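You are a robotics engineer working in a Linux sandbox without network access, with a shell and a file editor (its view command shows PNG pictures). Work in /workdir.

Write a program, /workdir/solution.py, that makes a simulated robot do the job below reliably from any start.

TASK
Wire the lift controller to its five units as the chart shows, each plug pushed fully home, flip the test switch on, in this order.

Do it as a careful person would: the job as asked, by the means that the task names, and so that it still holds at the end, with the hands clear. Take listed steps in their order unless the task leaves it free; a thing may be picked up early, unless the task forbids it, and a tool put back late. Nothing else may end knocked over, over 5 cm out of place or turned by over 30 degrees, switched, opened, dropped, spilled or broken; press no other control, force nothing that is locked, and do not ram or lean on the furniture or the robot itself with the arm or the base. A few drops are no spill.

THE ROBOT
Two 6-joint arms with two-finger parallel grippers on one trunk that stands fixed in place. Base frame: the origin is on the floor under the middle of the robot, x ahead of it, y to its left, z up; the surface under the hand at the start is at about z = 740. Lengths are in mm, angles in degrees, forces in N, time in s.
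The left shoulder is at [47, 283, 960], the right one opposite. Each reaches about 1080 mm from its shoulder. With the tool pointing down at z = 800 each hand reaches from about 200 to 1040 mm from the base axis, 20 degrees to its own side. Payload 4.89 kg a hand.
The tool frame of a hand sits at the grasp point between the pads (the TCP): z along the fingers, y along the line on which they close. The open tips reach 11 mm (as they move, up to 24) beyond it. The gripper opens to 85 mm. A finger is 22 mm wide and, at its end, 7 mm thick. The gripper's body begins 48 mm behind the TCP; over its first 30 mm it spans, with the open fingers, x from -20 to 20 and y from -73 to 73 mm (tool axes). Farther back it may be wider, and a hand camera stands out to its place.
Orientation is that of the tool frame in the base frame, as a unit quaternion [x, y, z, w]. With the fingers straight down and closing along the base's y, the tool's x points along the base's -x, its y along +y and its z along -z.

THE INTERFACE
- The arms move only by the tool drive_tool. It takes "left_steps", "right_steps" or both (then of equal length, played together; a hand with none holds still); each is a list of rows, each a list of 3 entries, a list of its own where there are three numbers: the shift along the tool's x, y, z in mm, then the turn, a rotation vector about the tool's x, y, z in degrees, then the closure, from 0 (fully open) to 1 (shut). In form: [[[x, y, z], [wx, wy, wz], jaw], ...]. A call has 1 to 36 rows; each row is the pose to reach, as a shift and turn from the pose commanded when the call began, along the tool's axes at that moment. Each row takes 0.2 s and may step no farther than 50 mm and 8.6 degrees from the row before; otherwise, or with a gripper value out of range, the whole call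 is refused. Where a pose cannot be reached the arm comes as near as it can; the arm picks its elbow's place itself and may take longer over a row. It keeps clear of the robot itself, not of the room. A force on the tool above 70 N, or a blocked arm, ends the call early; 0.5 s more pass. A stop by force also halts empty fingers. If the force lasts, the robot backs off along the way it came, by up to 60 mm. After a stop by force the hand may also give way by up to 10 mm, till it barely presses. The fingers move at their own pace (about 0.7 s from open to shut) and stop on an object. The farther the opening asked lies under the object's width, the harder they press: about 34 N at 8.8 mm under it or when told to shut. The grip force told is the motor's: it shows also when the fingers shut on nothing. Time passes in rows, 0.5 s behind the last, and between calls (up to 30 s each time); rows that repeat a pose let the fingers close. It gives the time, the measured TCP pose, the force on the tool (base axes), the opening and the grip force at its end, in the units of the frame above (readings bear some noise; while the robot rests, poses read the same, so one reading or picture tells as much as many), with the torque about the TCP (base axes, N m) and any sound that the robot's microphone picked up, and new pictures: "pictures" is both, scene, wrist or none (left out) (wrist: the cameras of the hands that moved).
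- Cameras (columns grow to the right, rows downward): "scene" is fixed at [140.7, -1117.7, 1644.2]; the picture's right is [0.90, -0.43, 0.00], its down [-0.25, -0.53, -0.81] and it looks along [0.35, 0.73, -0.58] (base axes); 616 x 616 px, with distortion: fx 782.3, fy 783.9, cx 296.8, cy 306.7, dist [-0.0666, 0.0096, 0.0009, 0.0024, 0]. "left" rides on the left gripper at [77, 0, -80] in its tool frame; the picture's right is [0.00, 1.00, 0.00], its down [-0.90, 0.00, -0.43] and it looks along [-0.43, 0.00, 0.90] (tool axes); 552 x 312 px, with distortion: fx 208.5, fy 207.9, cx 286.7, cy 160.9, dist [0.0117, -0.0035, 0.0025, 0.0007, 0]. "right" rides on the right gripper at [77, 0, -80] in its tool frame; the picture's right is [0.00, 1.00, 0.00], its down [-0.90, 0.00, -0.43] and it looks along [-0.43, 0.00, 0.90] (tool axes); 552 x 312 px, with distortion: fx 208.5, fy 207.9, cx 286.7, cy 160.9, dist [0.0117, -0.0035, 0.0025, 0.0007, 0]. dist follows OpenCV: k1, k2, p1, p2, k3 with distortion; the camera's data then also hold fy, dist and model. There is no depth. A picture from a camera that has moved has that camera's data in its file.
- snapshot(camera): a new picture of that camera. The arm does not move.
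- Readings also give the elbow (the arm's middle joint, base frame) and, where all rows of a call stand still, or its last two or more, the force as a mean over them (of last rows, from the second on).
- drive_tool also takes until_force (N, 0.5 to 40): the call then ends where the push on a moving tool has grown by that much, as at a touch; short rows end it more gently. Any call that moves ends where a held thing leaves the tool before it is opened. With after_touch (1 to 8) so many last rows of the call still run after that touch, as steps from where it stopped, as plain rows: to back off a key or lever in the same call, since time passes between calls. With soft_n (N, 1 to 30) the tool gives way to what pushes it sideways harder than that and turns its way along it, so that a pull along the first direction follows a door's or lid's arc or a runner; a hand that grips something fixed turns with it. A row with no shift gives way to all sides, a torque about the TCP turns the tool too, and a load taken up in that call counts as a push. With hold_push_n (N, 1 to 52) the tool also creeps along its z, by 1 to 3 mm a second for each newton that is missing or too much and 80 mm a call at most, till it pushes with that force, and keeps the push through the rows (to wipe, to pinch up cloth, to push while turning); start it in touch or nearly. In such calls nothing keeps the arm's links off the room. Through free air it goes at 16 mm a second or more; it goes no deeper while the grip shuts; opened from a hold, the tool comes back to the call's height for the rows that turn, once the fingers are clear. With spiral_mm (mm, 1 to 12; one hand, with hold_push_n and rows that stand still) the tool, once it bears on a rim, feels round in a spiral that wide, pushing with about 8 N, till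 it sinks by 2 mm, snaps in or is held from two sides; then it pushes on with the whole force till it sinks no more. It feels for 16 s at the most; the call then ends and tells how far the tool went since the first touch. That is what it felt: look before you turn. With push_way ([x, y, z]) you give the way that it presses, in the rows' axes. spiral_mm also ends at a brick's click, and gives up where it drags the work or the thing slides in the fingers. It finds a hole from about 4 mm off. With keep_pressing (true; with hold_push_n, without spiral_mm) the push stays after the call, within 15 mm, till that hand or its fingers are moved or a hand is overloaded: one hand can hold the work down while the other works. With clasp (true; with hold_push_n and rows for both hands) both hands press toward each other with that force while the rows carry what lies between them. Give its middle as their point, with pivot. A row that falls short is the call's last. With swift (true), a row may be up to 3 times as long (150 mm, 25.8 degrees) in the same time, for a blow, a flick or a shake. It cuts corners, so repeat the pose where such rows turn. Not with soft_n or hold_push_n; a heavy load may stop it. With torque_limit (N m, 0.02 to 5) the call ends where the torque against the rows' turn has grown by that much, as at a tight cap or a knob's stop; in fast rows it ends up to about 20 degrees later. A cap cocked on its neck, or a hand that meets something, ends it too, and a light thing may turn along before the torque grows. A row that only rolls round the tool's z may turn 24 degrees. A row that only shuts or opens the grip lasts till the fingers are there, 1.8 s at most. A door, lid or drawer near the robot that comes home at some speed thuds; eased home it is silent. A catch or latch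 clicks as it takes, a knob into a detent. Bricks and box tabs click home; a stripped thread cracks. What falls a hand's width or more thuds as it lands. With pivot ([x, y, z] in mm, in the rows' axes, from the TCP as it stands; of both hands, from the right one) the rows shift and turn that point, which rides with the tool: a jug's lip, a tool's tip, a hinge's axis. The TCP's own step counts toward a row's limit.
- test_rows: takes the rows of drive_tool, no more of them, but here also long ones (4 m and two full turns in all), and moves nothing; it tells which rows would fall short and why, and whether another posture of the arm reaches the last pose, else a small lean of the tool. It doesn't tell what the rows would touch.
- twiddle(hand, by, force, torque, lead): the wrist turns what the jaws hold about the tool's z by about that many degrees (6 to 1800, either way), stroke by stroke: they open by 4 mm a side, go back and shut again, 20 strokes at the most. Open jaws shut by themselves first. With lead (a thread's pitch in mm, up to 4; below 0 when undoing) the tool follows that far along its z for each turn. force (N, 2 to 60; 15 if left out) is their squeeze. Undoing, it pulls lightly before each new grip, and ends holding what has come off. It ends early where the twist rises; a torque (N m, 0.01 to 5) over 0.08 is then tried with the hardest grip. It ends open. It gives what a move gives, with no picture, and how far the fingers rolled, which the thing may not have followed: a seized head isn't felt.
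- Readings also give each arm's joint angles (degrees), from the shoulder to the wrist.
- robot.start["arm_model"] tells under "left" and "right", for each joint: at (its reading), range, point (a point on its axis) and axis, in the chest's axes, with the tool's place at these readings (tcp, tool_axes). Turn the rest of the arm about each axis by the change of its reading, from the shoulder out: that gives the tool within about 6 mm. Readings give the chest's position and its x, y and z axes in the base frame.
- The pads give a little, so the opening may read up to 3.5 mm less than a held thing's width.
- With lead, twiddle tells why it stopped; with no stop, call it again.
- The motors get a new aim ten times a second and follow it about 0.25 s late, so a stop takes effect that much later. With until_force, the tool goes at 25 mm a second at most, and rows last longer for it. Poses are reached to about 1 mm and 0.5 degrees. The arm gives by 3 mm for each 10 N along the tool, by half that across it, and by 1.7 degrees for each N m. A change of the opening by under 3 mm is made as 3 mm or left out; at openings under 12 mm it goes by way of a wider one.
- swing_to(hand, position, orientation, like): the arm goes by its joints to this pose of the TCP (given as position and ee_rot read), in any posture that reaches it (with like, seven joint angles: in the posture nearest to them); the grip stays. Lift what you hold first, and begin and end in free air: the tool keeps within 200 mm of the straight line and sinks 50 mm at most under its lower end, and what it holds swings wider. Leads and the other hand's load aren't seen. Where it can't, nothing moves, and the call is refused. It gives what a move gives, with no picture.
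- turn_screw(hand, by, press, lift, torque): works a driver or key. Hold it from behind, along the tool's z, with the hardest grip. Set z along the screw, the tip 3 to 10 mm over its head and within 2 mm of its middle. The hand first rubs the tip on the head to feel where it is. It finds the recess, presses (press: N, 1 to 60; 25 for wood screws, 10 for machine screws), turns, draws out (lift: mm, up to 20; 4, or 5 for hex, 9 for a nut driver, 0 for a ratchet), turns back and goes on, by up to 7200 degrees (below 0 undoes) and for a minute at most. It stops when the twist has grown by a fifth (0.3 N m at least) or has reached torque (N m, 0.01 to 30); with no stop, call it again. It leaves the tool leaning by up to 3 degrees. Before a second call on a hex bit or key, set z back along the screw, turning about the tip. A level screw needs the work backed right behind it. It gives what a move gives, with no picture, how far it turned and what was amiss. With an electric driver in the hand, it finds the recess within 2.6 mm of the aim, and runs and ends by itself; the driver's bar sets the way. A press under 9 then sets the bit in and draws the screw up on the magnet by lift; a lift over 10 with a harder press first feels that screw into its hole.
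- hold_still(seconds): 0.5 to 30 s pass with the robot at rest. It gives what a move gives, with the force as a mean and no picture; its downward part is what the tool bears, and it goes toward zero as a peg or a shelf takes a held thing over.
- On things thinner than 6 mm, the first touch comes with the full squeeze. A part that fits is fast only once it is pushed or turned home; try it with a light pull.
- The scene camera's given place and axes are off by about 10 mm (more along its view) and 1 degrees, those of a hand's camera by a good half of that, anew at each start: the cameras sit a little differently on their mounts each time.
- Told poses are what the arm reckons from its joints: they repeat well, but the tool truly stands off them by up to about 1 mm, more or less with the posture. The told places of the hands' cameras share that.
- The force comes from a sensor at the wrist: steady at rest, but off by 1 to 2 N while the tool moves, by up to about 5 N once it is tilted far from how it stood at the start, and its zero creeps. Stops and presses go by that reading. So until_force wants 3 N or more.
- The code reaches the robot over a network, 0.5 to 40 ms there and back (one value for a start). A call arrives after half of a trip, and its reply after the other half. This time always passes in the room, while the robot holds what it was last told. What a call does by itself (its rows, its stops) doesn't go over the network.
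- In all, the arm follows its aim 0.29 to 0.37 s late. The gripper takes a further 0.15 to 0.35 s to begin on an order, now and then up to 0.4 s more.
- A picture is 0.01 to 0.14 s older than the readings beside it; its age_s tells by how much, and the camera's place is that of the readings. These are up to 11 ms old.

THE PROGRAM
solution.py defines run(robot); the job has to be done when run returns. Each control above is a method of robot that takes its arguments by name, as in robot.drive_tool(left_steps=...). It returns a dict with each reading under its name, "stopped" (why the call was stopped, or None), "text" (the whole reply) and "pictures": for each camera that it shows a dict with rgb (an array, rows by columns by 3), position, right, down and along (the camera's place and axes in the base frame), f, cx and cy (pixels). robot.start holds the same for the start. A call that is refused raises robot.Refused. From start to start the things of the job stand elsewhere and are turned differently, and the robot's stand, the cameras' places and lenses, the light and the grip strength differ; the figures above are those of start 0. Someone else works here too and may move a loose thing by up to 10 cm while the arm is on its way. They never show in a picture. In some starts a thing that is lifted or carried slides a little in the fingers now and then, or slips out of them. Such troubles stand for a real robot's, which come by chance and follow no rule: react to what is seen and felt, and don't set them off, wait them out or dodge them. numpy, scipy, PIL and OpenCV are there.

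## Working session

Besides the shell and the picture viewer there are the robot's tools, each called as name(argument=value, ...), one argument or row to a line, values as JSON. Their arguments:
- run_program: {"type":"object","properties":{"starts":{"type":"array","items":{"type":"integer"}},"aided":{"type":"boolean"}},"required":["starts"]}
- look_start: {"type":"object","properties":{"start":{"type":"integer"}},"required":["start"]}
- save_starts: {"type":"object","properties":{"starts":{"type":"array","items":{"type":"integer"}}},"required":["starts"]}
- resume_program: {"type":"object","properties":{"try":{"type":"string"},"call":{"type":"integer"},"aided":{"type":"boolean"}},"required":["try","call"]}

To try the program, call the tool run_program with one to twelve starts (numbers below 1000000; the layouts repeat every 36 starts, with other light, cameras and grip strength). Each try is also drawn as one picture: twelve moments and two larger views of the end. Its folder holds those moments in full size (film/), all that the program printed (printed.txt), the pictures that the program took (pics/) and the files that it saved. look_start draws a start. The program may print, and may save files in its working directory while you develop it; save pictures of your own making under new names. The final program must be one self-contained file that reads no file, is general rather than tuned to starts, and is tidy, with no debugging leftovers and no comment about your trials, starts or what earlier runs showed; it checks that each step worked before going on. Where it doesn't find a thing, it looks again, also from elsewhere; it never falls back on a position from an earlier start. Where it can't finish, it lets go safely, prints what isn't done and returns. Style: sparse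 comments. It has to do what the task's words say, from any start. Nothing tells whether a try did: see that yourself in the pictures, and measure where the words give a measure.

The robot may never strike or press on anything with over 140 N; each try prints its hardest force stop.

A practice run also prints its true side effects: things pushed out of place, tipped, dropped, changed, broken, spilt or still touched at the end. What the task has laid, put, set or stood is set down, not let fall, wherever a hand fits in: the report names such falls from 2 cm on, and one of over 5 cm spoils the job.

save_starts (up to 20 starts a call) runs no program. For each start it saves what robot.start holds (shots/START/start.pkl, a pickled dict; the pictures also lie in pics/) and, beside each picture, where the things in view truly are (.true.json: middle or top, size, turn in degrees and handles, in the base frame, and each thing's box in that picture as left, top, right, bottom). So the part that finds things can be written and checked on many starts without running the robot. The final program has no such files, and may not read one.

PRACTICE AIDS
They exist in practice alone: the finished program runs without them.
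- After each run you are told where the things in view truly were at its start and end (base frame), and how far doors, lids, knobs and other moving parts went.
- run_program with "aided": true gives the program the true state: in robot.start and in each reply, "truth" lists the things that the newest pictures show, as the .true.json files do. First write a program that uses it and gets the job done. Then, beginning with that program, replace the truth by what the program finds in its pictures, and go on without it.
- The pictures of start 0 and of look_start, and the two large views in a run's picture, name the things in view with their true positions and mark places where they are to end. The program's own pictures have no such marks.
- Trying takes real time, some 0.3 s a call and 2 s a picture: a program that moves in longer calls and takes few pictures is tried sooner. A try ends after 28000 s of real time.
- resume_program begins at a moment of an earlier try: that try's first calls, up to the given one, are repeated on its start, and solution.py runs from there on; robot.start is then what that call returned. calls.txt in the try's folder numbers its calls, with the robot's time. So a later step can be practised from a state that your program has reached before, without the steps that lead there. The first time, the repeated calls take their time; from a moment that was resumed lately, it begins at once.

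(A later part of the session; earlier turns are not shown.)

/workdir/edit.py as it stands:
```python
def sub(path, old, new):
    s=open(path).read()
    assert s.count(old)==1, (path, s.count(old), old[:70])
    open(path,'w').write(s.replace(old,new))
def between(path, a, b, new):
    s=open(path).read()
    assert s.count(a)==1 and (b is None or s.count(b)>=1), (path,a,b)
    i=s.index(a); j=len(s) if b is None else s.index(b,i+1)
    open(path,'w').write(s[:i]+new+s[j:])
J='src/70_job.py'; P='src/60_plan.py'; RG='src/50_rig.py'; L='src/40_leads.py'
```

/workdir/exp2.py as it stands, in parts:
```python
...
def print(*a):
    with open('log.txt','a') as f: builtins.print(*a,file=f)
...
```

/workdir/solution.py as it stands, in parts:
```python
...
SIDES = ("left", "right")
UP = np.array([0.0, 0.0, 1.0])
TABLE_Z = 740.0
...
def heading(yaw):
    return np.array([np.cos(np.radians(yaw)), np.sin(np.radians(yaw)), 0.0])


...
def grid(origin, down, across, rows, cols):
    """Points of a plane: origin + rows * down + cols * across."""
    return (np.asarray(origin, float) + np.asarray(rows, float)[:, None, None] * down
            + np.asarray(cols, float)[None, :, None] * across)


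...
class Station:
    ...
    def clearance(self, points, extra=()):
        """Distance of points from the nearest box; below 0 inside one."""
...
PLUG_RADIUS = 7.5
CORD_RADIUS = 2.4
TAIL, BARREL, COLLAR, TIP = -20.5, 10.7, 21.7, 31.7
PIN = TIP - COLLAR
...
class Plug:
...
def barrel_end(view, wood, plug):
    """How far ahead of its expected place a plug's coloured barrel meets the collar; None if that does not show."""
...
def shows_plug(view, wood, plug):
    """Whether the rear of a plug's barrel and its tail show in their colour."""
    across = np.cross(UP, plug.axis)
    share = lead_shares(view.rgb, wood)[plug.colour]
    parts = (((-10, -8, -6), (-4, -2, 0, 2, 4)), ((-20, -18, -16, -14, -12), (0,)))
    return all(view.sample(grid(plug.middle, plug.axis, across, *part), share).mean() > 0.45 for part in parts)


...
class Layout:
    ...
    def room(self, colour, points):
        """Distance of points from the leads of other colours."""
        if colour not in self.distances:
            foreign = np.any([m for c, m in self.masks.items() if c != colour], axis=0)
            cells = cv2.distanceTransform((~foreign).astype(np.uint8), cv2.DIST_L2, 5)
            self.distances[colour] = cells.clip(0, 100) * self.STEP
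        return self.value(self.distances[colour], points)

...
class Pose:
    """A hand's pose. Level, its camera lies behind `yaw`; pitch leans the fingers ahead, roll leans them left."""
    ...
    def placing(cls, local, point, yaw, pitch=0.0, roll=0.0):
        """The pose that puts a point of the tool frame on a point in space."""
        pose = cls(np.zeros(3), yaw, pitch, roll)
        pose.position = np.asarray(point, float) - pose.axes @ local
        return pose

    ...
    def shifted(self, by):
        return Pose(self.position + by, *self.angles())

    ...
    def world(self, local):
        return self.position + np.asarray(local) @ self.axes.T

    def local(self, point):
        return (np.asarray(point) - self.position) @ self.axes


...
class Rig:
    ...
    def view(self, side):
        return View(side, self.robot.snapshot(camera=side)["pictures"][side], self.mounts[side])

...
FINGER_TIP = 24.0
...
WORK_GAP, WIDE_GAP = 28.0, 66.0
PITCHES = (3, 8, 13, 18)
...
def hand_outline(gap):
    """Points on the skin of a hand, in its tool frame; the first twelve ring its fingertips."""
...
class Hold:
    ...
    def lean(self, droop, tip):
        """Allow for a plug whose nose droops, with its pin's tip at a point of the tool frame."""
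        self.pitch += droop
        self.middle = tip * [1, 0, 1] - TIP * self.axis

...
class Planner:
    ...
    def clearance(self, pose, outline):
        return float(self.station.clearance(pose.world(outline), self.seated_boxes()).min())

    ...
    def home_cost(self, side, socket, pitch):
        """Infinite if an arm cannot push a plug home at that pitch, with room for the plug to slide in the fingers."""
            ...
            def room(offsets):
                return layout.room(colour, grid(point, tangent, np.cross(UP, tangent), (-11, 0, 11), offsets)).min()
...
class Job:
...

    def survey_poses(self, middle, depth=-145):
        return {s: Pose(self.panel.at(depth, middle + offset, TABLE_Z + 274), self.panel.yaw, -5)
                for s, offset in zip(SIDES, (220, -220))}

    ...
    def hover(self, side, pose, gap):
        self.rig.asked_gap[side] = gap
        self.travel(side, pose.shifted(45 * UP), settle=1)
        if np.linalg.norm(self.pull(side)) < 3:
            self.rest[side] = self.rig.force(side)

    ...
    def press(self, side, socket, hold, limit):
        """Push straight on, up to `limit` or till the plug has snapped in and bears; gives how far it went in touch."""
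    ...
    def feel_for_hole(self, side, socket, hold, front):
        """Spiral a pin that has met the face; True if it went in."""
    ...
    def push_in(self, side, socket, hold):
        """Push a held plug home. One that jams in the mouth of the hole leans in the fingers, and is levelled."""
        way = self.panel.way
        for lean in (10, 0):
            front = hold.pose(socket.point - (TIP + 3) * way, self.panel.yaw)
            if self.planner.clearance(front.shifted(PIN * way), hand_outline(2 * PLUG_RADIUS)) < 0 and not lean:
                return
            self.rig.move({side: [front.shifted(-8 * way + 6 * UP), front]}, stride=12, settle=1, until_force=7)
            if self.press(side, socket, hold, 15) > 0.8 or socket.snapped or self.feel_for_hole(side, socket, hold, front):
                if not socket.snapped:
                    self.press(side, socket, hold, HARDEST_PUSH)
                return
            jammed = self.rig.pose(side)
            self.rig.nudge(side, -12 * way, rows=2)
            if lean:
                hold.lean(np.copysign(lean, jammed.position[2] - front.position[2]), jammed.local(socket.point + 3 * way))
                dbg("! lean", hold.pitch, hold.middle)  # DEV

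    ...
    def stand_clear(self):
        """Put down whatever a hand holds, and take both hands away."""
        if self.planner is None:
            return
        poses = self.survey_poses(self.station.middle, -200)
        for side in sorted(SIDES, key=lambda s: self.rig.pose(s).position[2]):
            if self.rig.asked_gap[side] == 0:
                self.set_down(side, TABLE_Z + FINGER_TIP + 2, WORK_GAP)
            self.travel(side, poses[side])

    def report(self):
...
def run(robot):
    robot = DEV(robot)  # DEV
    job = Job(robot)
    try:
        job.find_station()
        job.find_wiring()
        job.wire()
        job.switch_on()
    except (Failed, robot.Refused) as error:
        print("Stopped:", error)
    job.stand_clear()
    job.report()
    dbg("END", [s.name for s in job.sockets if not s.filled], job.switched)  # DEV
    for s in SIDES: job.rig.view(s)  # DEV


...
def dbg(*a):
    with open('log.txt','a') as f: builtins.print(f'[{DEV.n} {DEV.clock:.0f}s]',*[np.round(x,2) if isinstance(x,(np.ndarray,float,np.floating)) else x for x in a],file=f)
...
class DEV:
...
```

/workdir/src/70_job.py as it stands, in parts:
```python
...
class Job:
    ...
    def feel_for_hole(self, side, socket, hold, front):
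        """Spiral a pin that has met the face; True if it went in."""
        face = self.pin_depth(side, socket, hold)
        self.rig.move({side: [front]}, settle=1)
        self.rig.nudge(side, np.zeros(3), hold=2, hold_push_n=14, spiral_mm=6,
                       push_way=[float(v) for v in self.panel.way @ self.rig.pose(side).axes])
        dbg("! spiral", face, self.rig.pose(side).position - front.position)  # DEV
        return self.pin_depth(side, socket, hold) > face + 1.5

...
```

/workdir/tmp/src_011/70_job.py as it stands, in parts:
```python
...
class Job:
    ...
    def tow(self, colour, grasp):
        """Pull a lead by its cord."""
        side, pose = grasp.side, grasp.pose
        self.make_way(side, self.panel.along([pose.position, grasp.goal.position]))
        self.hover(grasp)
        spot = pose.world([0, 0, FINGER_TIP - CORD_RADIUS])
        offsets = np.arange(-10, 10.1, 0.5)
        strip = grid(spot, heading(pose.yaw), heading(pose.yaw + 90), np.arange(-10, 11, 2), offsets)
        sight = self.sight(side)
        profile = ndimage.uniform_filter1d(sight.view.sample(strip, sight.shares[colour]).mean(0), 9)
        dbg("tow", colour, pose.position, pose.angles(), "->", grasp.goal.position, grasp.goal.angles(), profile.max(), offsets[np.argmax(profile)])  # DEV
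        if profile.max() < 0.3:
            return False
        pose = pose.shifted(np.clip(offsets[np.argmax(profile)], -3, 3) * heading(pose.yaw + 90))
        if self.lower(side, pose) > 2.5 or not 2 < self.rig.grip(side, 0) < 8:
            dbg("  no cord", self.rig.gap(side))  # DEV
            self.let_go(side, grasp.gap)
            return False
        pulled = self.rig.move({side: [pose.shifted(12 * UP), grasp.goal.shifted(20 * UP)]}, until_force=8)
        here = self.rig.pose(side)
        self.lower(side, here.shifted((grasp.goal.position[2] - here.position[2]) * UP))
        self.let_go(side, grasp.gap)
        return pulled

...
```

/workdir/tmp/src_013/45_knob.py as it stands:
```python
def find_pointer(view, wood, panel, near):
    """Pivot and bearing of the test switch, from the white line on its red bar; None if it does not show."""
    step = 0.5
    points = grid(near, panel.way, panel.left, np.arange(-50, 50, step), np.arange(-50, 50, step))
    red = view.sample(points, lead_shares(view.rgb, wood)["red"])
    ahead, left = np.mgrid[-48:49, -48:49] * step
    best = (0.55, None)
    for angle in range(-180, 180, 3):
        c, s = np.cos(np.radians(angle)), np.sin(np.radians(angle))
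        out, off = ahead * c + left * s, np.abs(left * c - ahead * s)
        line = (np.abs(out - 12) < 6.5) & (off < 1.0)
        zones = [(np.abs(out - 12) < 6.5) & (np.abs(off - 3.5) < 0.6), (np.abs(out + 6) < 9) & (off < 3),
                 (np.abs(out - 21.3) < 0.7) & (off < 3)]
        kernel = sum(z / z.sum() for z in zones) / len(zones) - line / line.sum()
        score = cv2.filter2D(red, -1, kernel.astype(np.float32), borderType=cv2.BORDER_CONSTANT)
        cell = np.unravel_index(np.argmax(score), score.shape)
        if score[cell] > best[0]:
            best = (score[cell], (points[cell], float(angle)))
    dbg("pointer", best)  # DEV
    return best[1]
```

```bash
cd /workdir && sed -i 's/hold) > face + 1.5/hold) > face + 3/' src/70_job.py && sed -n 252,277p runs/018_start21/log.txt | cut -c1-200; python3 mkres.py runs/018_start28 322
```

```text
[166 366s] === doing HORN green right plug
[167 370s] close-up [(array([ 651.49, -250.12,  747.5 ]), -90, np.float64(1.43))]
[167 370s]   clutter green [ 651.49 -250.12  747.5 ] 0.0 0.14 314.18
[171 376s] lowered 4.86 [-1.26  0.   22.3 ] 1.7 [-89.6    3.    -0.25]
[172 377s] gripped 14.8 24.5
[172 377s] in hand 2.6
[173 386s] carried True 14.8 [ 0.2 -1.  -0.8]
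[173 386s] in hand 2.2
[179 394s] pressed HORN -2.3:-0 1.2:0 3.0:7 3.0:15 3.0:15 3.1:18 [-18.1  -1.6   2.4]
[182 414s]    >> ['the right tool went since the first touch: [4.3, 0.3, -5.9]', 'stopped in row 3 (right hand): it sank and bears again, or is held from two sides; the commanded pose is now the measu
[182 414s] ! spiral 3.25 [10.65  0.4  -5.34]
[191 426s] pressed HORN 6.6:1 6.6:14 6.8:18 7.1:23 7.5:26 8.3:29 8.6:37 12.9:30 13.3:34 14.7:35 [-34.7  -2.5   2.4]
[192 427s] seated? HORN -8.8 True
[195 433s] seated? HORN -6.8 True
[195 433s] === doing HORN green press home
[205 448s]    >> ['heard: snap']
[205 448s] pressed HORN 4.0:1 4.0:13 4.6:19 5.0:22 5.3:25 6.3:29 snap 9.4:26 [-26.4  -1.8   3.5]
[209 455s] seated? HORN -2.4 True
[210 457s] survey 
      red [574.25  77.75 747.5 ] 122 s=1.64 
      green [645.34 295.72 747.5 ] 78 s=1.48
[210 457s]   clutter red [574.25  77.75 747.5 ] 0.0 0.0 188.62
[210 457s]   option port 4 red 2.95 left firm=True 0.03 [122.38   3.     0.  ] 28.0
[210 457s]   clutter green [645.34 295.72 747.5 ] 0.0 0.24 186.92
[210 457s]   option port 5 green 3.63 left firm=True 0.33 [78.21  3.    0.  ] 22
[210 457s]   option port 3 orange 5.95 None
call 412 [False, True, True, True, True, True, True, True, True, True]
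```

resume_program(
  try="018_start28",
  call=412,
  aided=true,
)

```text
start 28: the program ran to its end; ended at 830 s after 74 calls; force stops 0; side effects: none; picture: runs/020_start28/film.png
truly, at the start (base frame, mm): red lead middle [551.0, -9.0, 743.0]; red plug middle [562.0, 284.0, 747.0], turned 4.0 degrees; red plug middle [539.0, -303.0, 747.0], turned 0.0 degrees; blue lead middle [600.0, 84.0, 743.0]; blue plug middle [591.0, 377.0, 747.0], turned 10.0 degrees; blue plug middle [609.0, -210.0, 747.0], turned 4.0 degrees; green lead middle [678.0, 28.0, 743.0]; green plug middle [676.0, 321.0, 747.0], turned -176.0 degrees; green plug middle [704.0, -261.0, 747.0], turned 8.0 degrees; orange lead middle [767.0, 38.0, 743.0]; orange plug middle [765.0, -256.0, 747.0], turned 85.0 degrees; orange plug middle [767.0, 331.0, 747.0], turned 2.0 degrees; purple lead middle [728.0, 113.0, 745.0]; purple plug middle [675.0, -174.0, 747.0], turned 163.0 degrees; purple plug middle [733.0, 405.0, 747.0], turned -6.0 degrees; test switch middle [865.0, 25.0, 833.0], turned to 0.0 degrees (shut 0.0, open 90.0)
truly, at the end (base frame, mm): red lead middle [702.0, -54.0, 763.0]; red plug middle [798.0, 56.0, 785.0], turned -91.0 degrees; red plug middle [798.0, -274.0, 785.0], turned 106.0 degrees; blue lead middle [668.0, -18.0, 759.0]; blue plug middle [799.0, 145.0, 785.0], turned -29.0 degrees; blue plug middle [799.0, -185.0, 785.0], turned -91.0 degrees; green lead middle [662.0, -62.0, 764.0]; green plug middle [799.0, 10.0, 785.0], turned 90.0 degrees; green plug middle [799.0, -95.0, 785.0], turned 90.0 degrees; orange lead middle [666.0, 177.0, 756.0]; orange plug middle [799.0, 100.0, 784.0], turned 103.0 degrees; orange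 plug middle [799.0, 315.0, 784.0], turned 80.0 degrees; purple lead middle [689.0, 322.0, 758.0]; purple plug middle [799.0, 190.0, 785.0], turned -90.0 degrees; purple plug middle [798.0, 446.0, 784.0], turned -90.0 degrees; test switch middle [865.0, 25.0, 833.0], turned to 90.0 degrees (shut 0.0, open 90.0)
truly, parts that move: test switch turns from 0 (shut) to 90 (open) degrees: 0 at the start, 0 to 90 on the way, 90 at the end
All five leads are in and the test switch is on.
```

```bash
cd /workdir && grep -E "=== doing|pressed|spiral|lean|seated|in hand|>>" runs/020_start28/log.txt | cut -c1-200 | head -14; python3 mkres.py runs/018_start21 166
```

```text
[0 727s] === doing port 1 purple left plug
[6 737s] in hand 0.2
[7 744s] in hand 0.4
[13 752s] pressed port 1 -3.6:0 1.2:0 4.9:2 6.8:7 6.8:14 7.1:17 [-17.2   1.2   7.9]
[16 765s]    >> ['the left tool went since the first touch: [3.2, 0.2, 4.0]', 'stopped in row 3 (left hand): it sank and bears again, or is held from two sides; the commanded pose is now the measured 
[16 765s] ! spiral 7.13 [10.64  0.23  2.13]
[17 766s] ! lean 13.12 [ 1.98  0.   13.13]
[23 774s]    >> ['heard: snap']
[26 777s] pressed port 1 -3.0:-0 0.7:1 3.6:5 4.5:7 5.4:10 snap 8.3:10 9.6:9 9.9:16 9.9:24 [-23.6  -2.1   4.7]
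[30 784s] seated? port 1 0.4 True
[30 784s] === doing inspection
[31 786s] seated? STOP 0.2 True
[32 788s] seated? TILT 0.4 True
[34 792s] seated? HORN -0.0 True
call 219 [True, True, True, True, False, True, False, True, False, False]
```

resume_program(
  try="018_start21",
  call=219,
  aided=true,
)

```text
start 21: the program ran to its end; ended at 730 s after 213 calls; force stops 0; side effects: none; picture: runs/021_start21/film.png
truly, at the start (base frame, mm): red lead middle [551.0, -55.0, 743.0]; red plug middle [563.0, 239.0, 747.0], turned 4.0 degrees; red plug middle [539.0, -348.0, 747.0], turned 0.0 degrees; blue lead middle [596.0, -34.0, 743.0]; blue plug middle [596.0, 260.0, 747.0], turned 8.0 degrees; blue plug middle [595.0, -327.0, 747.0], turned 2.0 degrees; green lead middle [653.0, 38.0, 743.0]; green plug middle [653.0, 331.0, 747.0], turned 29.0 degrees; green plug middle [651.0, -256.0, 747.0], turned 117.0 degrees; orange lead middle [732.0, -56.0, 743.0]; orange plug middle [691.0, -347.0, 748.0], turned 53.0 degrees; orange plug middle [786.0, 231.0, 748.0], turned 161.0 degrees; purple lead middle [757.0, 96.0, 747.0]; purple plug middle [768.0, -195.0, 747.0], turned 12.0 degrees; purple plug middle [749.0, 389.0, 747.0], turned -166.0 degrees; test switch middle [865.0, -75.0, 833.0], turned to 0.0 degrees (shut 0.0, open 90.0)
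truly, at the end (base frame, mm): red lead middle [667.0, -208.0, 758.0]; red plug middle [799.0, -45.0, 784.0], turned -86.0 degrees; red plug middle [799.0, -375.0, 785.0], turned 103.0 degrees; blue lead middle [672.0, -120.0, 758.0]; blue plug middle [799.0, 45.0, 785.0], turned -74.0 degrees; blue plug middle [798.0, -285.0, 785.0], turned -107.0 degrees; green lead middle [650.0, -129.0, 758.0]; green plug middle [799.0, -90.0, 785.0], turned -89.0 degrees; green plug middle [799.0, -195.0, 785.0], turned -103.0 degrees; orange lead middle [658.0, 132.0, 761.0]; orange plug middle [799.0, 0.0, 785.0], turned -91.0 degrees; orange plug middle [798.0, 215.0, 785.0], turned 87.0 degrees; purple lead middle [678.0, 178.0, 760.0]; purple plug middle [799.0, 90.0, 785.0], turned 90.0 degrees; purple plug middle [799.0, 345.0, 785.0], turned 90.0 degrees; test switch middle [865.0, -76.0, 833.0], turned to 90.0 degrees (shut 0.0, open 90.0)
truly, parts that move: test switch turns from 0 (shut) to 90 (open) degrees: 0 at the start, 0 to 90 on the way, 90 at the end
All five leads are in and the test switch is on.
```

```bash
cd /workdir && grep -E "=== doing|pressed|spiral|lean|seated|>>" runs/021_start21/log.txt | cut -c1-200 | head -14; cat src/20_sockets.py src/45_knob.py; cat build.py
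```

```text
[0 366s] === doing HORN green right plug
[11 392s] pressed HORN -3.0:0 1.3:1 2.0:7 2.0:16 [-16.2  -2.5   2.6]
[14 404s]    >> ['the right tool went since the first touch: [7.0, 0.1, -2.2]', 'stopped in row 3 (right hand): it sank and bears again, or is held from two sides; the commanded pose is now the measur
[14 404s] ! spiral 2.06 [12.13  0.5  -1.14]
[17 408s]    >> ['heard: snap']
[20 412s] pressed HORN 6.9:1 7.0:10 7.4:16 snap 10.5:14 11.3:18 11.4:23 11.4:25 [-25.4  -2.    5.9]
[24 419s] seated? HORN -0.6 True
[25 421s] === doing port 4 red left plug
[38 455s] pressed port 4 -3.2:0 0.3:1 2.8:7 3.8:9 4.6:13 5.1:16 [-16.2  -0.7   2.4]
[43 462s]    >> ['heard: snap']
[45 464s] pressed port 4 5.1:6 5.1:9 5.1:17 5.6:19 snap 9.5:14 9.6:20 9.6:23 [-23.1   0.8   2.9]
[49 472s] seated? port 4 -0.6 True
[51 476s] === doing port 5 green left plug
[67 519s]    >> ['heard: snap']
# ---------------------------------------------------------------- sockets

class Panel:
    """The upright plane in which the sockets lie; `way` is the direction that plugs go in."""

    def __init__(self, points):
        points = np.asarray(points)
        slope, offset = np.polyfit(points[:, 1], points[:, 0], 1)
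        self.way = unit(np.array([1.0, -slope, 0.0]))
        self.left = np.cross(UP, self.way)
        self.yaw = bearing(self.way)
        self.origin = np.array([offset, 0.0, 0.0])
        self.height = float(np.median(points[:, 2]))

    def at(self, depth, along, z):
        return self.origin + depth * self.way + along * self.left + z * UP

    def moved(self, depth):
        return Panel([self.at(depth, along, self.height) for along in (-100, 100)])

    def depth(self, points):
        return (np.asarray(points) - self.origin) @ self.way

    def along(self, points):
        return (np.asarray(points) - self.origin) @ self.left


def rough_sockets(view):
    """Grey rings round a dark hole, placed by taking them to be at socket height."""
    smooth = cv2.GaussianBlur(view.rgb, (0, 0), 0.5)
    grey = smooth.mean(2)
    tint = smooth.max(2) - smooth.min(2)
    xs = view.position[0] + 1 / np.arange(1 / 110, 1 / 560, -2.5e-5)
    points = grid([0, 0, SOCKET_Z], [1, 0, 0], [0, 1, 0], xs, view.position[1] + np.arange(-450, 450, 0.8))
    turns = np.radians(np.arange(0, 360, 36))
    shifts = 6.2 * np.stack([0 * turns, np.cos(turns), np.sin(turns)], 1)
    ring = np.array([view.sample(points + s, np.dstack([grey, tint])) for s in shifts])
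    level = ring[..., 0].mean(0) + 10
    hole = view.sample(points, grey)
    score = (ring[..., 0].min(0) - hole - ring[..., 0].std(0) - 0.3 * ring[..., 1].mean(0)) / level
    return np.array([points[r, c] for r, c in peaks(score.astype(np.float32), 0.05, 15)]).reshape(-1, 3)


def rough_row(points):
    """The longest row of ring candidates that runs across in front of the robot."""
    best = []
    for a, b in itertools.combinations(points[:40], 2):
        if abs(a[1] - b[1]) > 80 and abs(a[0] - b[0]) < 0.4 * abs(a[1] - b[1]):
            line = a[0] + (points[:, 1] - a[1]) * (b[0] - a[0]) / (b[1] - a[1])
            row = points[np.abs(points[:, 0] - line) < 7]
            row = row[np.argsort(row[:, 1])]
            best = max([best] + np.split(row, np.nonzero(np.diff(row[:, 1]) > 165)[0] + 1), key=len)
    return best if len(best) >= 4 else None


def rings_on(view, panel, span=16.0):
    """Pixels of the socket rings that show on the panel's plane."""
    step = 0.5
    middle = panel.along(view.position)
    points = grid(panel.at(0, middle, panel.height), UP, panel.left,
                  np.arange(-span - 10, span + 10.1, step), np.arange(-420, 420, step))
    strip = view.sample(points, view.rgb.mean(2))
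    radius = np.hypot(*np.mgrid[-20:21, -20:21]) * step
    pattern = cv2.GaussianBlur(((radius > 3.2) & (radius < 8.4)).astype(np.float32), (0, 0), 2.0)
    score = cv2.matchTemplate(strip, pattern, cv2.TM_CCOEFF_NORMED, mask=(radius < 8.4).astype(np.float32))
    score = np.where(np.isfinite(score) & (score < 1.001), score, 0).astype(np.float32)
    found = []
    for r, c in peaks(score, 0.8, 21):
        if not (0 < r < score.shape[0] - 1 and 0 < c < score.shape[1] - 1):
            continue
        patch = strip[r:r + 41, c:c + 41]
        if patch[radius < 9].min() <= 0 or patch[radius < 2].mean() > 0.75 * patch[abs(radius - 6) < 1].mean():
            continue
        dr, dc = (0.5 * (a - b) / min(a - 2 * score[r, c] + b, -1e-9)
                  for a, b in ((score[r - 1, c], score[r + 1, c]), (score[r, c - 1], score[r, c + 1])))
        spot = points[r + 20, c + 20] + step * (dr * UP + dc * panel.left)
        if unit(spot - view.position) @ panel.way > 0.4:
            found.append(view.project(spot))
    return np.array(found).reshape(-1, 2)


def in_focus(views, panel):
    """The panel, moved to the depth at which most rings show at their true size."""
    depths = np.arange(-40, 41, 8)
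    counts = [sum(len(rings_on(v, panel.moved(d), 20)) for v in views) for d in depths]
    return panel.moved(np.average(depths, weights=np.square(counts) + 1e-6))


def adjust(views, sightings, sockets):
    """Fit the sockets and both cameras' mounts to all sightings (view, socket, pixel)."""
    count = len(sockets)
    seen = [[(s, px) for v, s, px in sightings if v == k] for k in range(len(views))]
    seen = [(np.array([s for s, _ in row], int), np.array([px for _, px in row]).reshape(-1, 2)) for row in seen]

    def errors(x):
        mounts, spots = x[:12].reshape(2, 6), x[12:12 + 3 * count].reshape(-1, 3)
        sway = x[12 + 3 * count:].reshape(-1, 3)
        panel = Panel(spots)
        out = [(mounts / [5, 5, 5, 0.6, 0.6, 0.6]).ravel(), sway.ravel() / 0.3,
               panel.depth(spots) / 0.5, (spots[:, 2] - SOCKET_Z) / 0.3, (spots - sockets).ravel() / 50]
        for view, shift, (index, pixels) in zip(views, sway, seen):
            view.set_mount(mounts[SIDES.index(view.side)])
            miss = (view.project(spots[index] - shift) - pixels).ravel() / 0.2
            out.append(miss / (1 + (miss / 3) ** 2) ** 0.25)
        return np.concatenate(out)

    x = least_squares(errors, np.concatenate([np.zeros(12), sockets.ravel(), np.zeros(3 * len(views))]),
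                      method="lm", max_nfev=3000).x
    errors(x)
    return x[12:12 + 3 * count].reshape(-1, 3), dict(zip(SIDES, x[:12].reshape(2, 6)))


def survey_sockets(views, panel):
    """All sockets from left to right, and the mounts of the cameras."""
    sockets, mounts = np.zeros((0, 3)), None
    for slant, gate in ((0.72, 14.0), (0.4, 9.0), (0.4, 4.0)):
        marks = []
        for k, view in enumerate(views):
            for pixel in rings_on(view, panel, gate + 4):
                spot = view.on_plane(pixel, panel.origin, panel.way)
                if abs(unit((spot - view.position) * [1, 1, 0]) @ panel.way) > slant:
                    marks.append((panel.along(spot), k, pixel))
        marks.sort(key=lambda m: -m[0])
        cuts = [0] + [i for i in range(1, len(marks)) if marks[i - 1][0] - marks[i][0] > gate] + [len(marks)]
        groups = [marks[a:b] for a, b in zip(cuts, cuts[1:]) if b - a >= 2]
        if len(groups) < 4:
            return sockets, mounts
        sockets = np.array([panel.at(0, np.median([m[0] for m in g]), panel.height) for g in groups])
        sockets, mounts = adjust(views, [(k, s, px) for s, g in enumerate(groups) for _, k, px in g], sockets)
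        panel = Panel(sockets)
    return sockets, mounts


def find_pointer(view, wood, panel, pivot):
    """Bearing of the test switch, from the white line on its red bar; None if that does not show."""
    red = lead_shares(view.rgb, wood)["red"]
    best = (0.35, None)
    for angle, shift in itertools.product(np.arange(-75, 76, 3) + panel.yaw, np.arange(-2, 2.1, 0.5)):
        bar = (pivot + shift * heading(angle + 90), heading(angle), heading(angle + 90))
        left, line, right = view.sample(grid(*bar, np.arange(7, 18), (3.5, 0, -3.5)), red).mean(0)
        back = view.sample(grid(*bar, np.arange(-16, 0, 2), (-2.5, 0, 2.5)), red).mean()
        score = min(left, right, back) - line - abs(shift) / 30
        if score > best[0]:
            best = (score, float(angle))
    dbg("pointer", best)  # DEV
    return best[1]


import glob, sys, re
src=''.join(open(f).read() for f in sorted(glob.glob('src/*.py')))
if 'final' in sys.argv:
    src=''.join(l for l in src.splitlines(True) if not l.rstrip().endswith('# DEV'))
else:
    src+='\n\n'+open('devhook.py').read()
compile(src,'solution.py','exec'); open('solution.py','w').write(src); print(len(src.splitlines()),'lines')
```

```bash
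cd /workdir && cat src/30_station.py
```

```text
# ---------------------------------------------------------------- colours, chart and units

# Colours are log ratios (red/green, blue/green) against the table's wood, which cancels a camera's cast.
LEAD_COLOURS = {"red": (0.80, 0.17), "purple": (0.26, 1.10), "blue": (-0.66, 0.92),
                "green": (-1.00, -0.28), "orange": (0.34, -0.52)}
LEAD_RAMPS = {"red": (0.2, 0.62), "purple": (0.38, 0.82), "blue": (0.5, 0.9),
              "green": (0.25, 0.72), "orange": (0.16, 0.5)}
NEUTRAL = np.array([-0.23, 0.31])
# Each kind of unit: its box's colour, brightness and half width; the height and set-back of what it carries.
UNIT_KINDS = {"JOYSTICK": ((-0.2, 0.31), -0.1, 43, 185, 18), "BEACON": ((0.55, -0.6), 0.3, 36, 147, 9),
              "HORN": ((-0.18, 0.25), 0.4, 30, 105, 9), "TILT": ((-0.9, 0.65), -0.4, 29, 92, 9),
              "STOP": ((-0.05, -1.2), 0.3, 31, 118, 9)}
BOX_TOP = TABLE_Z + 82.0


def chroma(rgb, wood):
    ratio = np.log((rgb + 6.0) / (wood * 130.0 / wood[1] + 6.0))
    return np.stack([ratio[..., 0] - ratio[..., 1], ratio[..., 2] - ratio[..., 1]], -1).astype(np.float32)


def wood_colour(view, panel):
    middle = panel.along(view.position)
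    pixels = view.sample(grid(panel.at(0, middle, TABLE_Z), panel.way, panel.left,
                              np.arange(-290, -50, 4), np.arange(-220, 220, 4))).reshape(-1, 3)
    return np.median(pixels[pixels.min(1) > 15], axis=0)


def lead_shares(rgb, wood):
    """For each lead colour, how much each pixel shows of it (0 to 1)."""
    tint = chroma(rgb, wood)
    size = np.maximum(np.linalg.norm(tint, axis=-1), 1e-6)
    lit = np.clip((rgb.max(-1) - 28) / 20, 0, 1)
    gloss = rgb.max(-1) > min(1.12 * wood.max(), 235)
    disc = cv2.getStructuringElement(cv2.MORPH_ELLIPSE, (11, 11))
    shares = {}
    for name, colour in LEAD_COLOURS.items():
        amount = tint @ unit(np.array(colour, np.float32))
        low, high = LEAD_RAMPS[name]
        in_hue = np.clip((amount / size - 0.86) / 0.06, 0, 1)
        share = (np.clip((amount - low) / (high - low), 0, 1) * in_hue * lit).astype(np.float32)
        shares[name] = np.where(gloss & (amount > 0.3 * low), cv2.morphologyEx(share, cv2.MORPH_CLOSE, disc), share)
    return shares


def name_units(colours, wood):
    """The kind of unit that each of five colours stands for, or None if one fits no kind."""
    colours = np.array(colours, float)
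    bright = np.log(colours.max(1) + 6)
    names = list(UNIT_KINDS)
    tint = chroma(colours, wood) - NEUTRAL
    model = np.array([UNIT_KINDS[n][0] for n in names]) - NEUTRAL
    tint, model = (t / np.maximum(np.linalg.norm(t, axis=1, keepdims=True), 0.5) for t in (tint, model))
    off_hue = np.linalg.norm(tint[:, None] - model[None], axis=2)
    off_bright = (bright - bright.mean())[:, None] - np.array([UNIT_KINDS[n][1] for n in names])
    rows, cols = linear_sum_assignment(off_hue ** 2 + off_bright ** 2)
    return [names[c] for c in cols] if off_hue[rows, cols].max() < 0.7 else None


def neutral_grey(wood):
    return wood * np.exp([NEUTRAL[0], 0, NEUTRAL[1]])


def label_colour(pixels, paper):
    """A label's colour as a share of the paper's, leaving out its black or white lettering."""
    pixels = pixels.reshape(-1, 3) / np.percentile(paper.reshape(-1, 3), 75, axis=0)
    pixels = pixels[pixels.max(1) >= np.percentile(pixels.max(1), 15)]
    depth = np.ptp(pixels, axis=1)
    if np.percentile(depth, 75) > 0.12:
        pixels = pixels[depth >= np.percentile(depth, 65)]
    return np.median(pixels, axis=0)


def read_chart(view, wood):
    """The chart's rows from the top, as (lead colour, unit): a coloured line that ends at a coloured label."""
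    rgb = cv2.GaussianBlur(view.rgb, (0, 0), 0.5)
    tint = chroma(rgb, wood)
    paper = (np.linalg.norm(tint - NEUTRAL, axis=2) < 0.16) & (rgb.mean(2) > 0.9 * np.median(rgb.mean(2)))
    lines = []
    for name, colour in LEAD_COLOURS.items():
        hue = unit(np.array(colour) - NEUTRAL)
        amount = (tint - NEUTRAL) @ hue
        mask = (amount > 0.3) & (amount > 0.93 * np.linalg.norm(tint - NEUTRAL, axis=2))
        thick = cv2.morphologyEx(mask.astype(np.uint8), cv2.MORPH_OPEN, np.ones((10, 3), np.uint8))
        thin = mask & (thick == 0) & ndimage.binary_dilation(paper, np.ones((9, 1)))
        labels, count = ndimage.label(thin)
        options = []
        for k in np.argsort(-np.bincount(labels.ravel())[1:])[:6] + 1 if count else []:
            pixels = np.argwhere(labels == k)[:, ::-1].astype(float)
            if len(pixels) < 60:
                continue
            middle = np.median(pixels, axis=0)
            way = np.linalg.svd(pixels - middle, full_matrices=False)[2][0]
            way *= np.sign(way[0])
            side = np.array([-way[1], way[0]])
            run = (pixels - middle)[np.abs((pixels - middle) @ side) < 3] @ way
            if len(run) < 0.6 * len(pixels) or np.ptp(run) < 35 or way[0] < 0.8:
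                continue
            line = middle + np.linspace(run.min(), run.max(), 30)[:, None] * way
            beside = [ndimage.map_coordinates(paper, (line + d * side).T[::-1], order=0).mean() for d in (-5, 5)]
            if min(beside) > 0.3 and max(beside) > 0.6:
                options.append((np.ptp(run), name, line, way))
        if not options:
            return None
        lines.append(max(options, key=lambda o: o[0]))
    # The hand camera hangs upside down: the chart's top row is the picture's lowest, its labels lie to the left.
    lines.sort(key=lambda o: -o[2][-1, 1])
    starts = np.array([o[2][-1] for o in lines])
    steps = np.linalg.norm(np.diff(starts, axis=0), axis=1)
    length = np.median([o[0] for o in lines])
    if steps.max() > 1.6 * steps.min():
        return None
    labels = []
    for size, _, line, way in lines:
        if size < 0.7 * length:
            return None
        across = np.array([-way[1], way[0]]) * np.linspace(-0.33, 0.33, 12)[:, None] * steps.mean()
        label, sheet = (cv2.remap(rgb, (line[-1] - way * min(size, 1.08 * length) * run[:, None, None] + across)
                                  .astype(np.float32), None, cv2.INTER_LINEAR)
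                        for run in (np.linspace(1.1, 1.55, 30), np.linspace(0.6, 0.9, 20)))
        labels.append(label_colour(label, sheet) * neutral_grey(wood))
    units = name_units(labels, wood)
    return units and [(line[1], name) for line, name in zip(lines, units)]


class Station:
    """The controller and the units: their sockets, and the boxes that hands have to keep out of."""

    def __init__(self, sockets, views, wood):
        self.panel = panel = Panel(sockets)
        steps = np.abs(np.diff(panel.along(sockets)))
        first = int(np.argmin([steps[k:k + 4].sum() for k in range(len(steps) - 3)]))
        self.ports = sockets[first:first + 5]
        others = np.delete(sockets, range(first, first + 5), axis=0)
        colours = [self.face_colour(s, views, wood) for s in others]
        names = name_units(colours, wood[SIDES[0]])
        self.units = dict(zip(names, others)) if names else {}
        self.middle = float(panel.along(self.ports[2]))
        # along from, along to, depth from, depth to, top
        self.boxes = [(self.middle - 125, self.middle + 125, 0, 106, BOX_TOP),
                      (self.middle - 100, self.middle - 50, 25, 75, BOX_TOP + 27)]
        for name, socket in self.units.items():
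            along, (_, _, half, height, back) = float(panel.along(socket)), UNIT_KINDS[name]
            self.boxes += [(along - half, along + half, 0, 63 + back, BOX_TOP),
                           (along - 27, along + 27, back, 54 + back, TABLE_Z + height)]

    def face_colour(self, socket, views, wood):
        seen = []
        for view in views:
            patch = view.sample(grid(socket, UP, self.panel.left, np.arange(-24, -12, 2), np.arange(-20, 21, 2)))
            if patch.max(2).min() > 12 and unit(socket - view.position) @ self.panel.way > 0.5:
                balance = wood[SIDES[0]] / wood[view.side] * wood[view.side][1] / wood[SIDES[0]][1]
                seen.append(np.median(patch, axis=(0, 1)) * balance * 130 / wood[view.side][1])
        return np.median(seen, axis=0) if seen else np.zeros(3)

    def hidden(self, view, plugs=()):
        """Mask of the pixels that show a unit, the controller or a seated plug."""
        mask = np.zeros(view.rgb.shape[:2], np.uint8)
        for a0, a1, d0, d1, top in self.boxes + list(plugs):
            bottom = TABLE_Z if top == BOX_TOP else BOX_TOP if top > BOX_TOP else top - 14
            corners = [self.panel.at(d, a, z) for a in np.linspace(a0 - 2, a1 + 2, 6)
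                       for d in (d0 - 1.5, d1 + 2) for z in np.linspace(bottom, top + 2, 4)]
            pixels = view.project(corners)
            pixels = pixels[pixels[:, 0] > -999]
            if len(pixels) > 2:
                cv2.fillConvexPoly(mask, cv2.convexHull(np.round(pixels).astype(np.int32)), 1)
        return mask > 0

    def clearance(self, points, extra=()):
        """Distance of points from the nearest box; below 0 inside one."""
        boxes = np.array(list(self.boxes) + list(extra), float)
        along, depth, z = (v[..., None] for v in (self.panel.along(points), self.panel.depth(points), points[..., 2]))
        out = np.stack([np.maximum(boxes[:, 0] - along, along - boxes[:, 1]),
                        np.maximum(boxes[:, 2] - depth, depth - boxes[:, 3]), z - boxes[:, 4]])
        return (np.linalg.norm(np.maximum(out, 0), axis=0) + np.minimum(out.max(0), 0)).min(-1)
```

```bash
cd /workdir && python3 - <<'E'
from edit import *
sub(J,'''            if self.planner.clearance(front.shifted(PIN * way), hand_outline(2 * PLUG_RADIUS)) < 0 and not lean:
                return
''','''            if not lean and self.planner.clearance(front.shifted(PIN * way), hand_outline(2 * PLUG_RADIUS)) < 0:
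                return
''')
sub(J,'''    def survey_poses(self, middle, depth=-145):
        return {s: Pose(self.panel.at(depth, middle + offset, TABLE_Z + 274), self.panel.yaw, -5)''','''    def survey_poses(self, middle, depth=-145, pitch=-5):
        return {s: Pose(self.panel.at(depth, middle + offset, TABLE_Z + 274), self.panel.yaw, pitch)''')
sub(J,'self.survey_poses(self.station.middle, -200)','self.survey_poses(self.station.middle, -200, 20)')
between(J,'''    except (Failed, robot.Refused) as error:
        print("Stopped:", error)''','    dbg("END"','''    except Exception as error:
        print("Stopped:", error)
        dbg(__import__("traceback").format_exc())  # DEV
    try:
        job.stand_clear()
    except robot.Refused as error:
        print("The hands could not be taken clear:", error)
    job.report()
''')
E
python3 build.py final; python3 -m pyflakes solution.py 2>&1 | head; awk 'length>120{print FILENAME": "FNR": "length}' solution.py; python3 - <<'E'
import ast,re
s=open('/workdir/solution.py').read(); t=ast.parse(s)
names=set()
for n in ast.walk(t):
    if isinstance(n,(ast.FunctionDef,ast.ClassDef)): names.add(n.name)
    if isinstance(n,ast.Name) and isinstance(n.ctx,ast.Store): names.add(n.id)
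    if isinstance(n,ast.Attribute) and isinstance(n.ctx,ast.Store): names.add(n.attr)
    if isinstance(n,ast.alias): names.add(n.asname or n.name)
print([n for n in names if len(re.findall(r'\b'+n+r'\b',s))<2])
for f in ast.walk(t):
    if isinstance(f,ast.FunctionDef):
        st={n.id for n in ast.walk(f) if isinstance(n,ast.Name) and isinstance(n.ctx,ast.Store)}|{a.arg for a in f.args.args}
        ld={n.id for n in ast.walk(f) if isinstance(n,ast.Name) and isinstance(n.ctx,ast.Load)}
        u=st-ld-{'_','self'}
        if u: print(f.name,u)
at={n.attr for n in ast.walk(t) if isinstance(n,ast.Attribute) and isinstance(n.ctx,ast.Store)}-{n.attr for n in ast.walk(t) if isinstance(n,ast.Attribute) and isinstance(n.ctx,ast.Load)}
print(at)
E
grep -n -i -E "dbg|keep\(|DEV|truth|trial|start [0-9]" solution.py
```

```text
1659 lines
python3.13: No module named pyflakes
solution.py: 567: 137
solution.py: 982: 124
solution.py: 989: 123
solution.py: 1130: 121
solution.py: 1387: 127
solution.py: 1437: 126
solution.py: 1496: 123
solution.py: 1503: 122
solution.py: 1510: 124
solution.py: 1520: 121
[]
set()
```

```bash
cd /workdir && awk 'length>120{print FNR": "$0}' solution.py; sed -n 1508,1535p solution.py; tail -18 solution.py
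```

```text
567:             score = (filled[0] + 0.4 * filled[1] + 0.4 * collar[:, :6, 2].mean(1) - 0.8 * collar[..., 0].reshape(-1, 3, 3).max(2).mean(1)
982:             pose = Pose.placing([0, 0, FINGER_TIP - 6], socket.point - (COLLAR - 3) * self.panel.way, self.panel.yaw, pitch)
989:         side, pitch = min(itertools.product(SIDES, PITCHES), key=lambda o: self.home_cost(o[0], socket, o[1]) + o[1] / 100)
1130:             yield abs(along - self.station.middle) / 500 - layout.room(colour, goal.position[None])[0] / 100, grasp, goal
1387:             strip = grid(pose.world([0, 0, FINGER_TIP - CORD_RADIUS]), heading(pose.yaw), across, np.arange(-8, 9, 2), offsets)
1437:         ahead = barrel_end(self.rig.view(side), self.wood[side], Plug(colour, pose.world(hold.middle), pose.axes @ hold.axis))
1496:             if self.press(side, socket, hold, 15) > 0.8 or socket.snapped or self.feel_for_hole(side, socket, hold, front):
1503:                 hold.lean(np.copysign(lean, jammed.position[2] - front.position[2]), jammed.local(socket.point + 3 * way))
1510:         there = ahead is not None and 1 - PIN < ahead < 4 and shows_plug(view, wood, Plug(home.colour, home.at(ahead), way))
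1520:             self.hover(side, hold.pose(socket.point - COLLAR * self.panel.way, self.panel.yaw).shifted(5 * UP), WORK_GAP)
        home = Plug(socket.colour, socket.point - COLLAR * way, way)
        ahead = barrel_end(view, wood, home)
        there = ahead is not None and 1 - PIN < ahead < 4 and shows_plug(view, wood, Plug(home.colour, home.at(ahead), way))
        socket.filled = there and (socket.snapped and ahead > -3.5 or socket.pushed_hard and ahead > -1.3)
        socket.short_by = max(-ahead, 1.0) if there and not socket.filled else None
        if not socket.filled:
            socket.snapped = socket.pushed_hard = False

    def inspect(self, sockets):
        for socket in sorted(sockets, key=lambda s: self.panel.along(s.point)):
            side, hold = self.planner.at_socket(socket)
            self.make_way(side, [self.panel.along(socket.point)])
            self.hover(side, hold.pose(socket.point - COLLAR * self.panel.way, self.panel.yaw).shifted(5 * UP), WORK_GAP)
            self.look_at(side, socket)
            socket.inspected = True

    def finish(self, side, socket, hold, far):
        """Let go of a plug that is in its socket; take back one that is not."""
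        if not socket.snapped and self.holding(side):
            self.look_at(side, socket)
            if not socket.filled and (socket.short_by is None or socket.failures % 2):
                socket.short_by = None
                self.rig.move({side: [self.rig.pose(side).shifted(-25 * self.panel.way)]}, stride=8)
                self.lay_down(side, socket.colour, hold, far)
                return
        self.let_go(side)
        self.look_at(side, socket)

                print(f"Not done: the {socket.colour} plug in {socket.name}.")
        print("All five leads are in and the test switch is on." if self.switched else "Not done: the test switch.")


def run(robot):
    job = Job(robot)
    try:
        job.find_station()
        job.find_wiring()
        job.wire()
        job.switch_on()
    except Exception as error:
        print("Stopped:", error)
    try:
        job.stand_clear()
    except robot.Refused as error:
        print("The hands could not be taken clear:", error)
    job.report()
```

```bash
cd /workdir && python3 - <<'E'
from edit import *
sub(L,'''            score = (filled[0] + 0.4 * filled[1] + 0.4 * collar[:, :6, 2].mean(1) - 0.8 * collar[..., 0].reshape(-1, 3, 3).max(2).mean(1)
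                     - 0.4 * neck[..., 0].mean(1) - 0.4 * flank[..., 0].mean(1))''','''            score = (filled[0] + 0.4 * filled[1] + 0.4 * collar[:, :6, 2].mean(1)
                     - 0.8 * collar[..., 0].reshape(-1, 3, 3).max(2).mean(1)
                     - 0.4 * neck[..., 0].mean(1) - 0.4 * flank[..., 0].mean(1))''')
sub(P,'''            pose = Pose.placing([0, 0, FINGER_TIP - 6], socket.point - (COLLAR - 3) * self.panel.way, self.panel.yaw, pitch)
''','''            middle = socket.point - (COLLAR - 3) * self.panel.way
            pose = Pose.placing([0, 0, FINGER_TIP - 6], middle, self.panel.yaw, pitch)
''')
sub(P,'''        side, pitch = min(itertools.product(SIDES, PITCHES), key=lambda o: self.home_cost(o[0], socket, o[1]) + o[1] / 100)
''','''        side, pitch = min(itertools.product(SIDES, PITCHES),
                          key=lambda o: self.home_cost(o[0], socket, o[1]) + o[1] / 100)
''')
sub(P,'''            yield abs(along - self.station.middle) / 500 - layout.room(colour, goal.position[None])[0] / 100, grasp, goal
''','''            room = layout.room(colour, goal.position[None])[0]
            yield abs(along - self.station.middle) / 500 - room / 100, grasp, goal
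''')
sub(J,'''            strip = grid(pose.world([0, 0, FINGER_TIP - CORD_RADIUS]), heading(pose.yaw), across, np.arange(-8, 9, 2), offsets)
''','''            spot = pose.world([0, 0, FINGER_TIP - CORD_RADIUS])
            strip = grid(spot, heading(pose.yaw), across, np.arange(-8, 9, 2), offsets)
''')
sub(J,'''        ahead = barrel_end(self.rig.view(side), self.wood[side], Plug(colour, pose.world(hold.middle), pose.axes @ hold.axis))
''','''        held = Plug(colour, pose.world(hold.middle), pose.axes @ hold.axis)
        ahead = barrel_end(self.rig.view(side), self.wood[side], held)
''')
sub(J,'''            if self.press(side, socket, hold, 15) > 0.8 or socket.snapped or self.feel_for_hole(side, socket, hold, front):
''','''            sinks = self.press(side, socket, hold, 15) > 0.8 or socket.snapped
            if sinks or self.feel_for_hole(side, socket, hold, front):
''')
sub(J,'''                hold.lean(np.copysign(lean, jammed.position[2] - front.position[2]), jammed.local(socket.point + 3 * way))
''','''                droop = np.copysign(lean, jammed.position[2] - front.position[2])
                hold.lean(droop, jammed.local(socket.point + 3 * way))
''')
sub(J,'''        there = ahead is not None and 1 - PIN < ahead < 4 and shows_plug(view, wood, Plug(home.colour, home.at(ahead), way))
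''','''        there = (ahead is not None and 1 - PIN < ahead < 4
                 and shows_plug(view, wood, Plug(home.colour, home.at(ahead), way)))
''')
sub(J,'''            self.hover(side, hold.pose(socket.point - COLLAR * self.panel.way, self.panel.yaw).shifted(5 * UP), WORK_GAP)
''','''            self.hover(side, hold.pose(socket.point - COLLAR * self.panel.way + 5 * UP, self.panel.yaw), WORK_GAP)
''')
E
python3 build.py final; awk 'length>120{print FNR": "$0}' solution.py; cp solution.py tmp/final_022.py
```

```text
1668 lines
```

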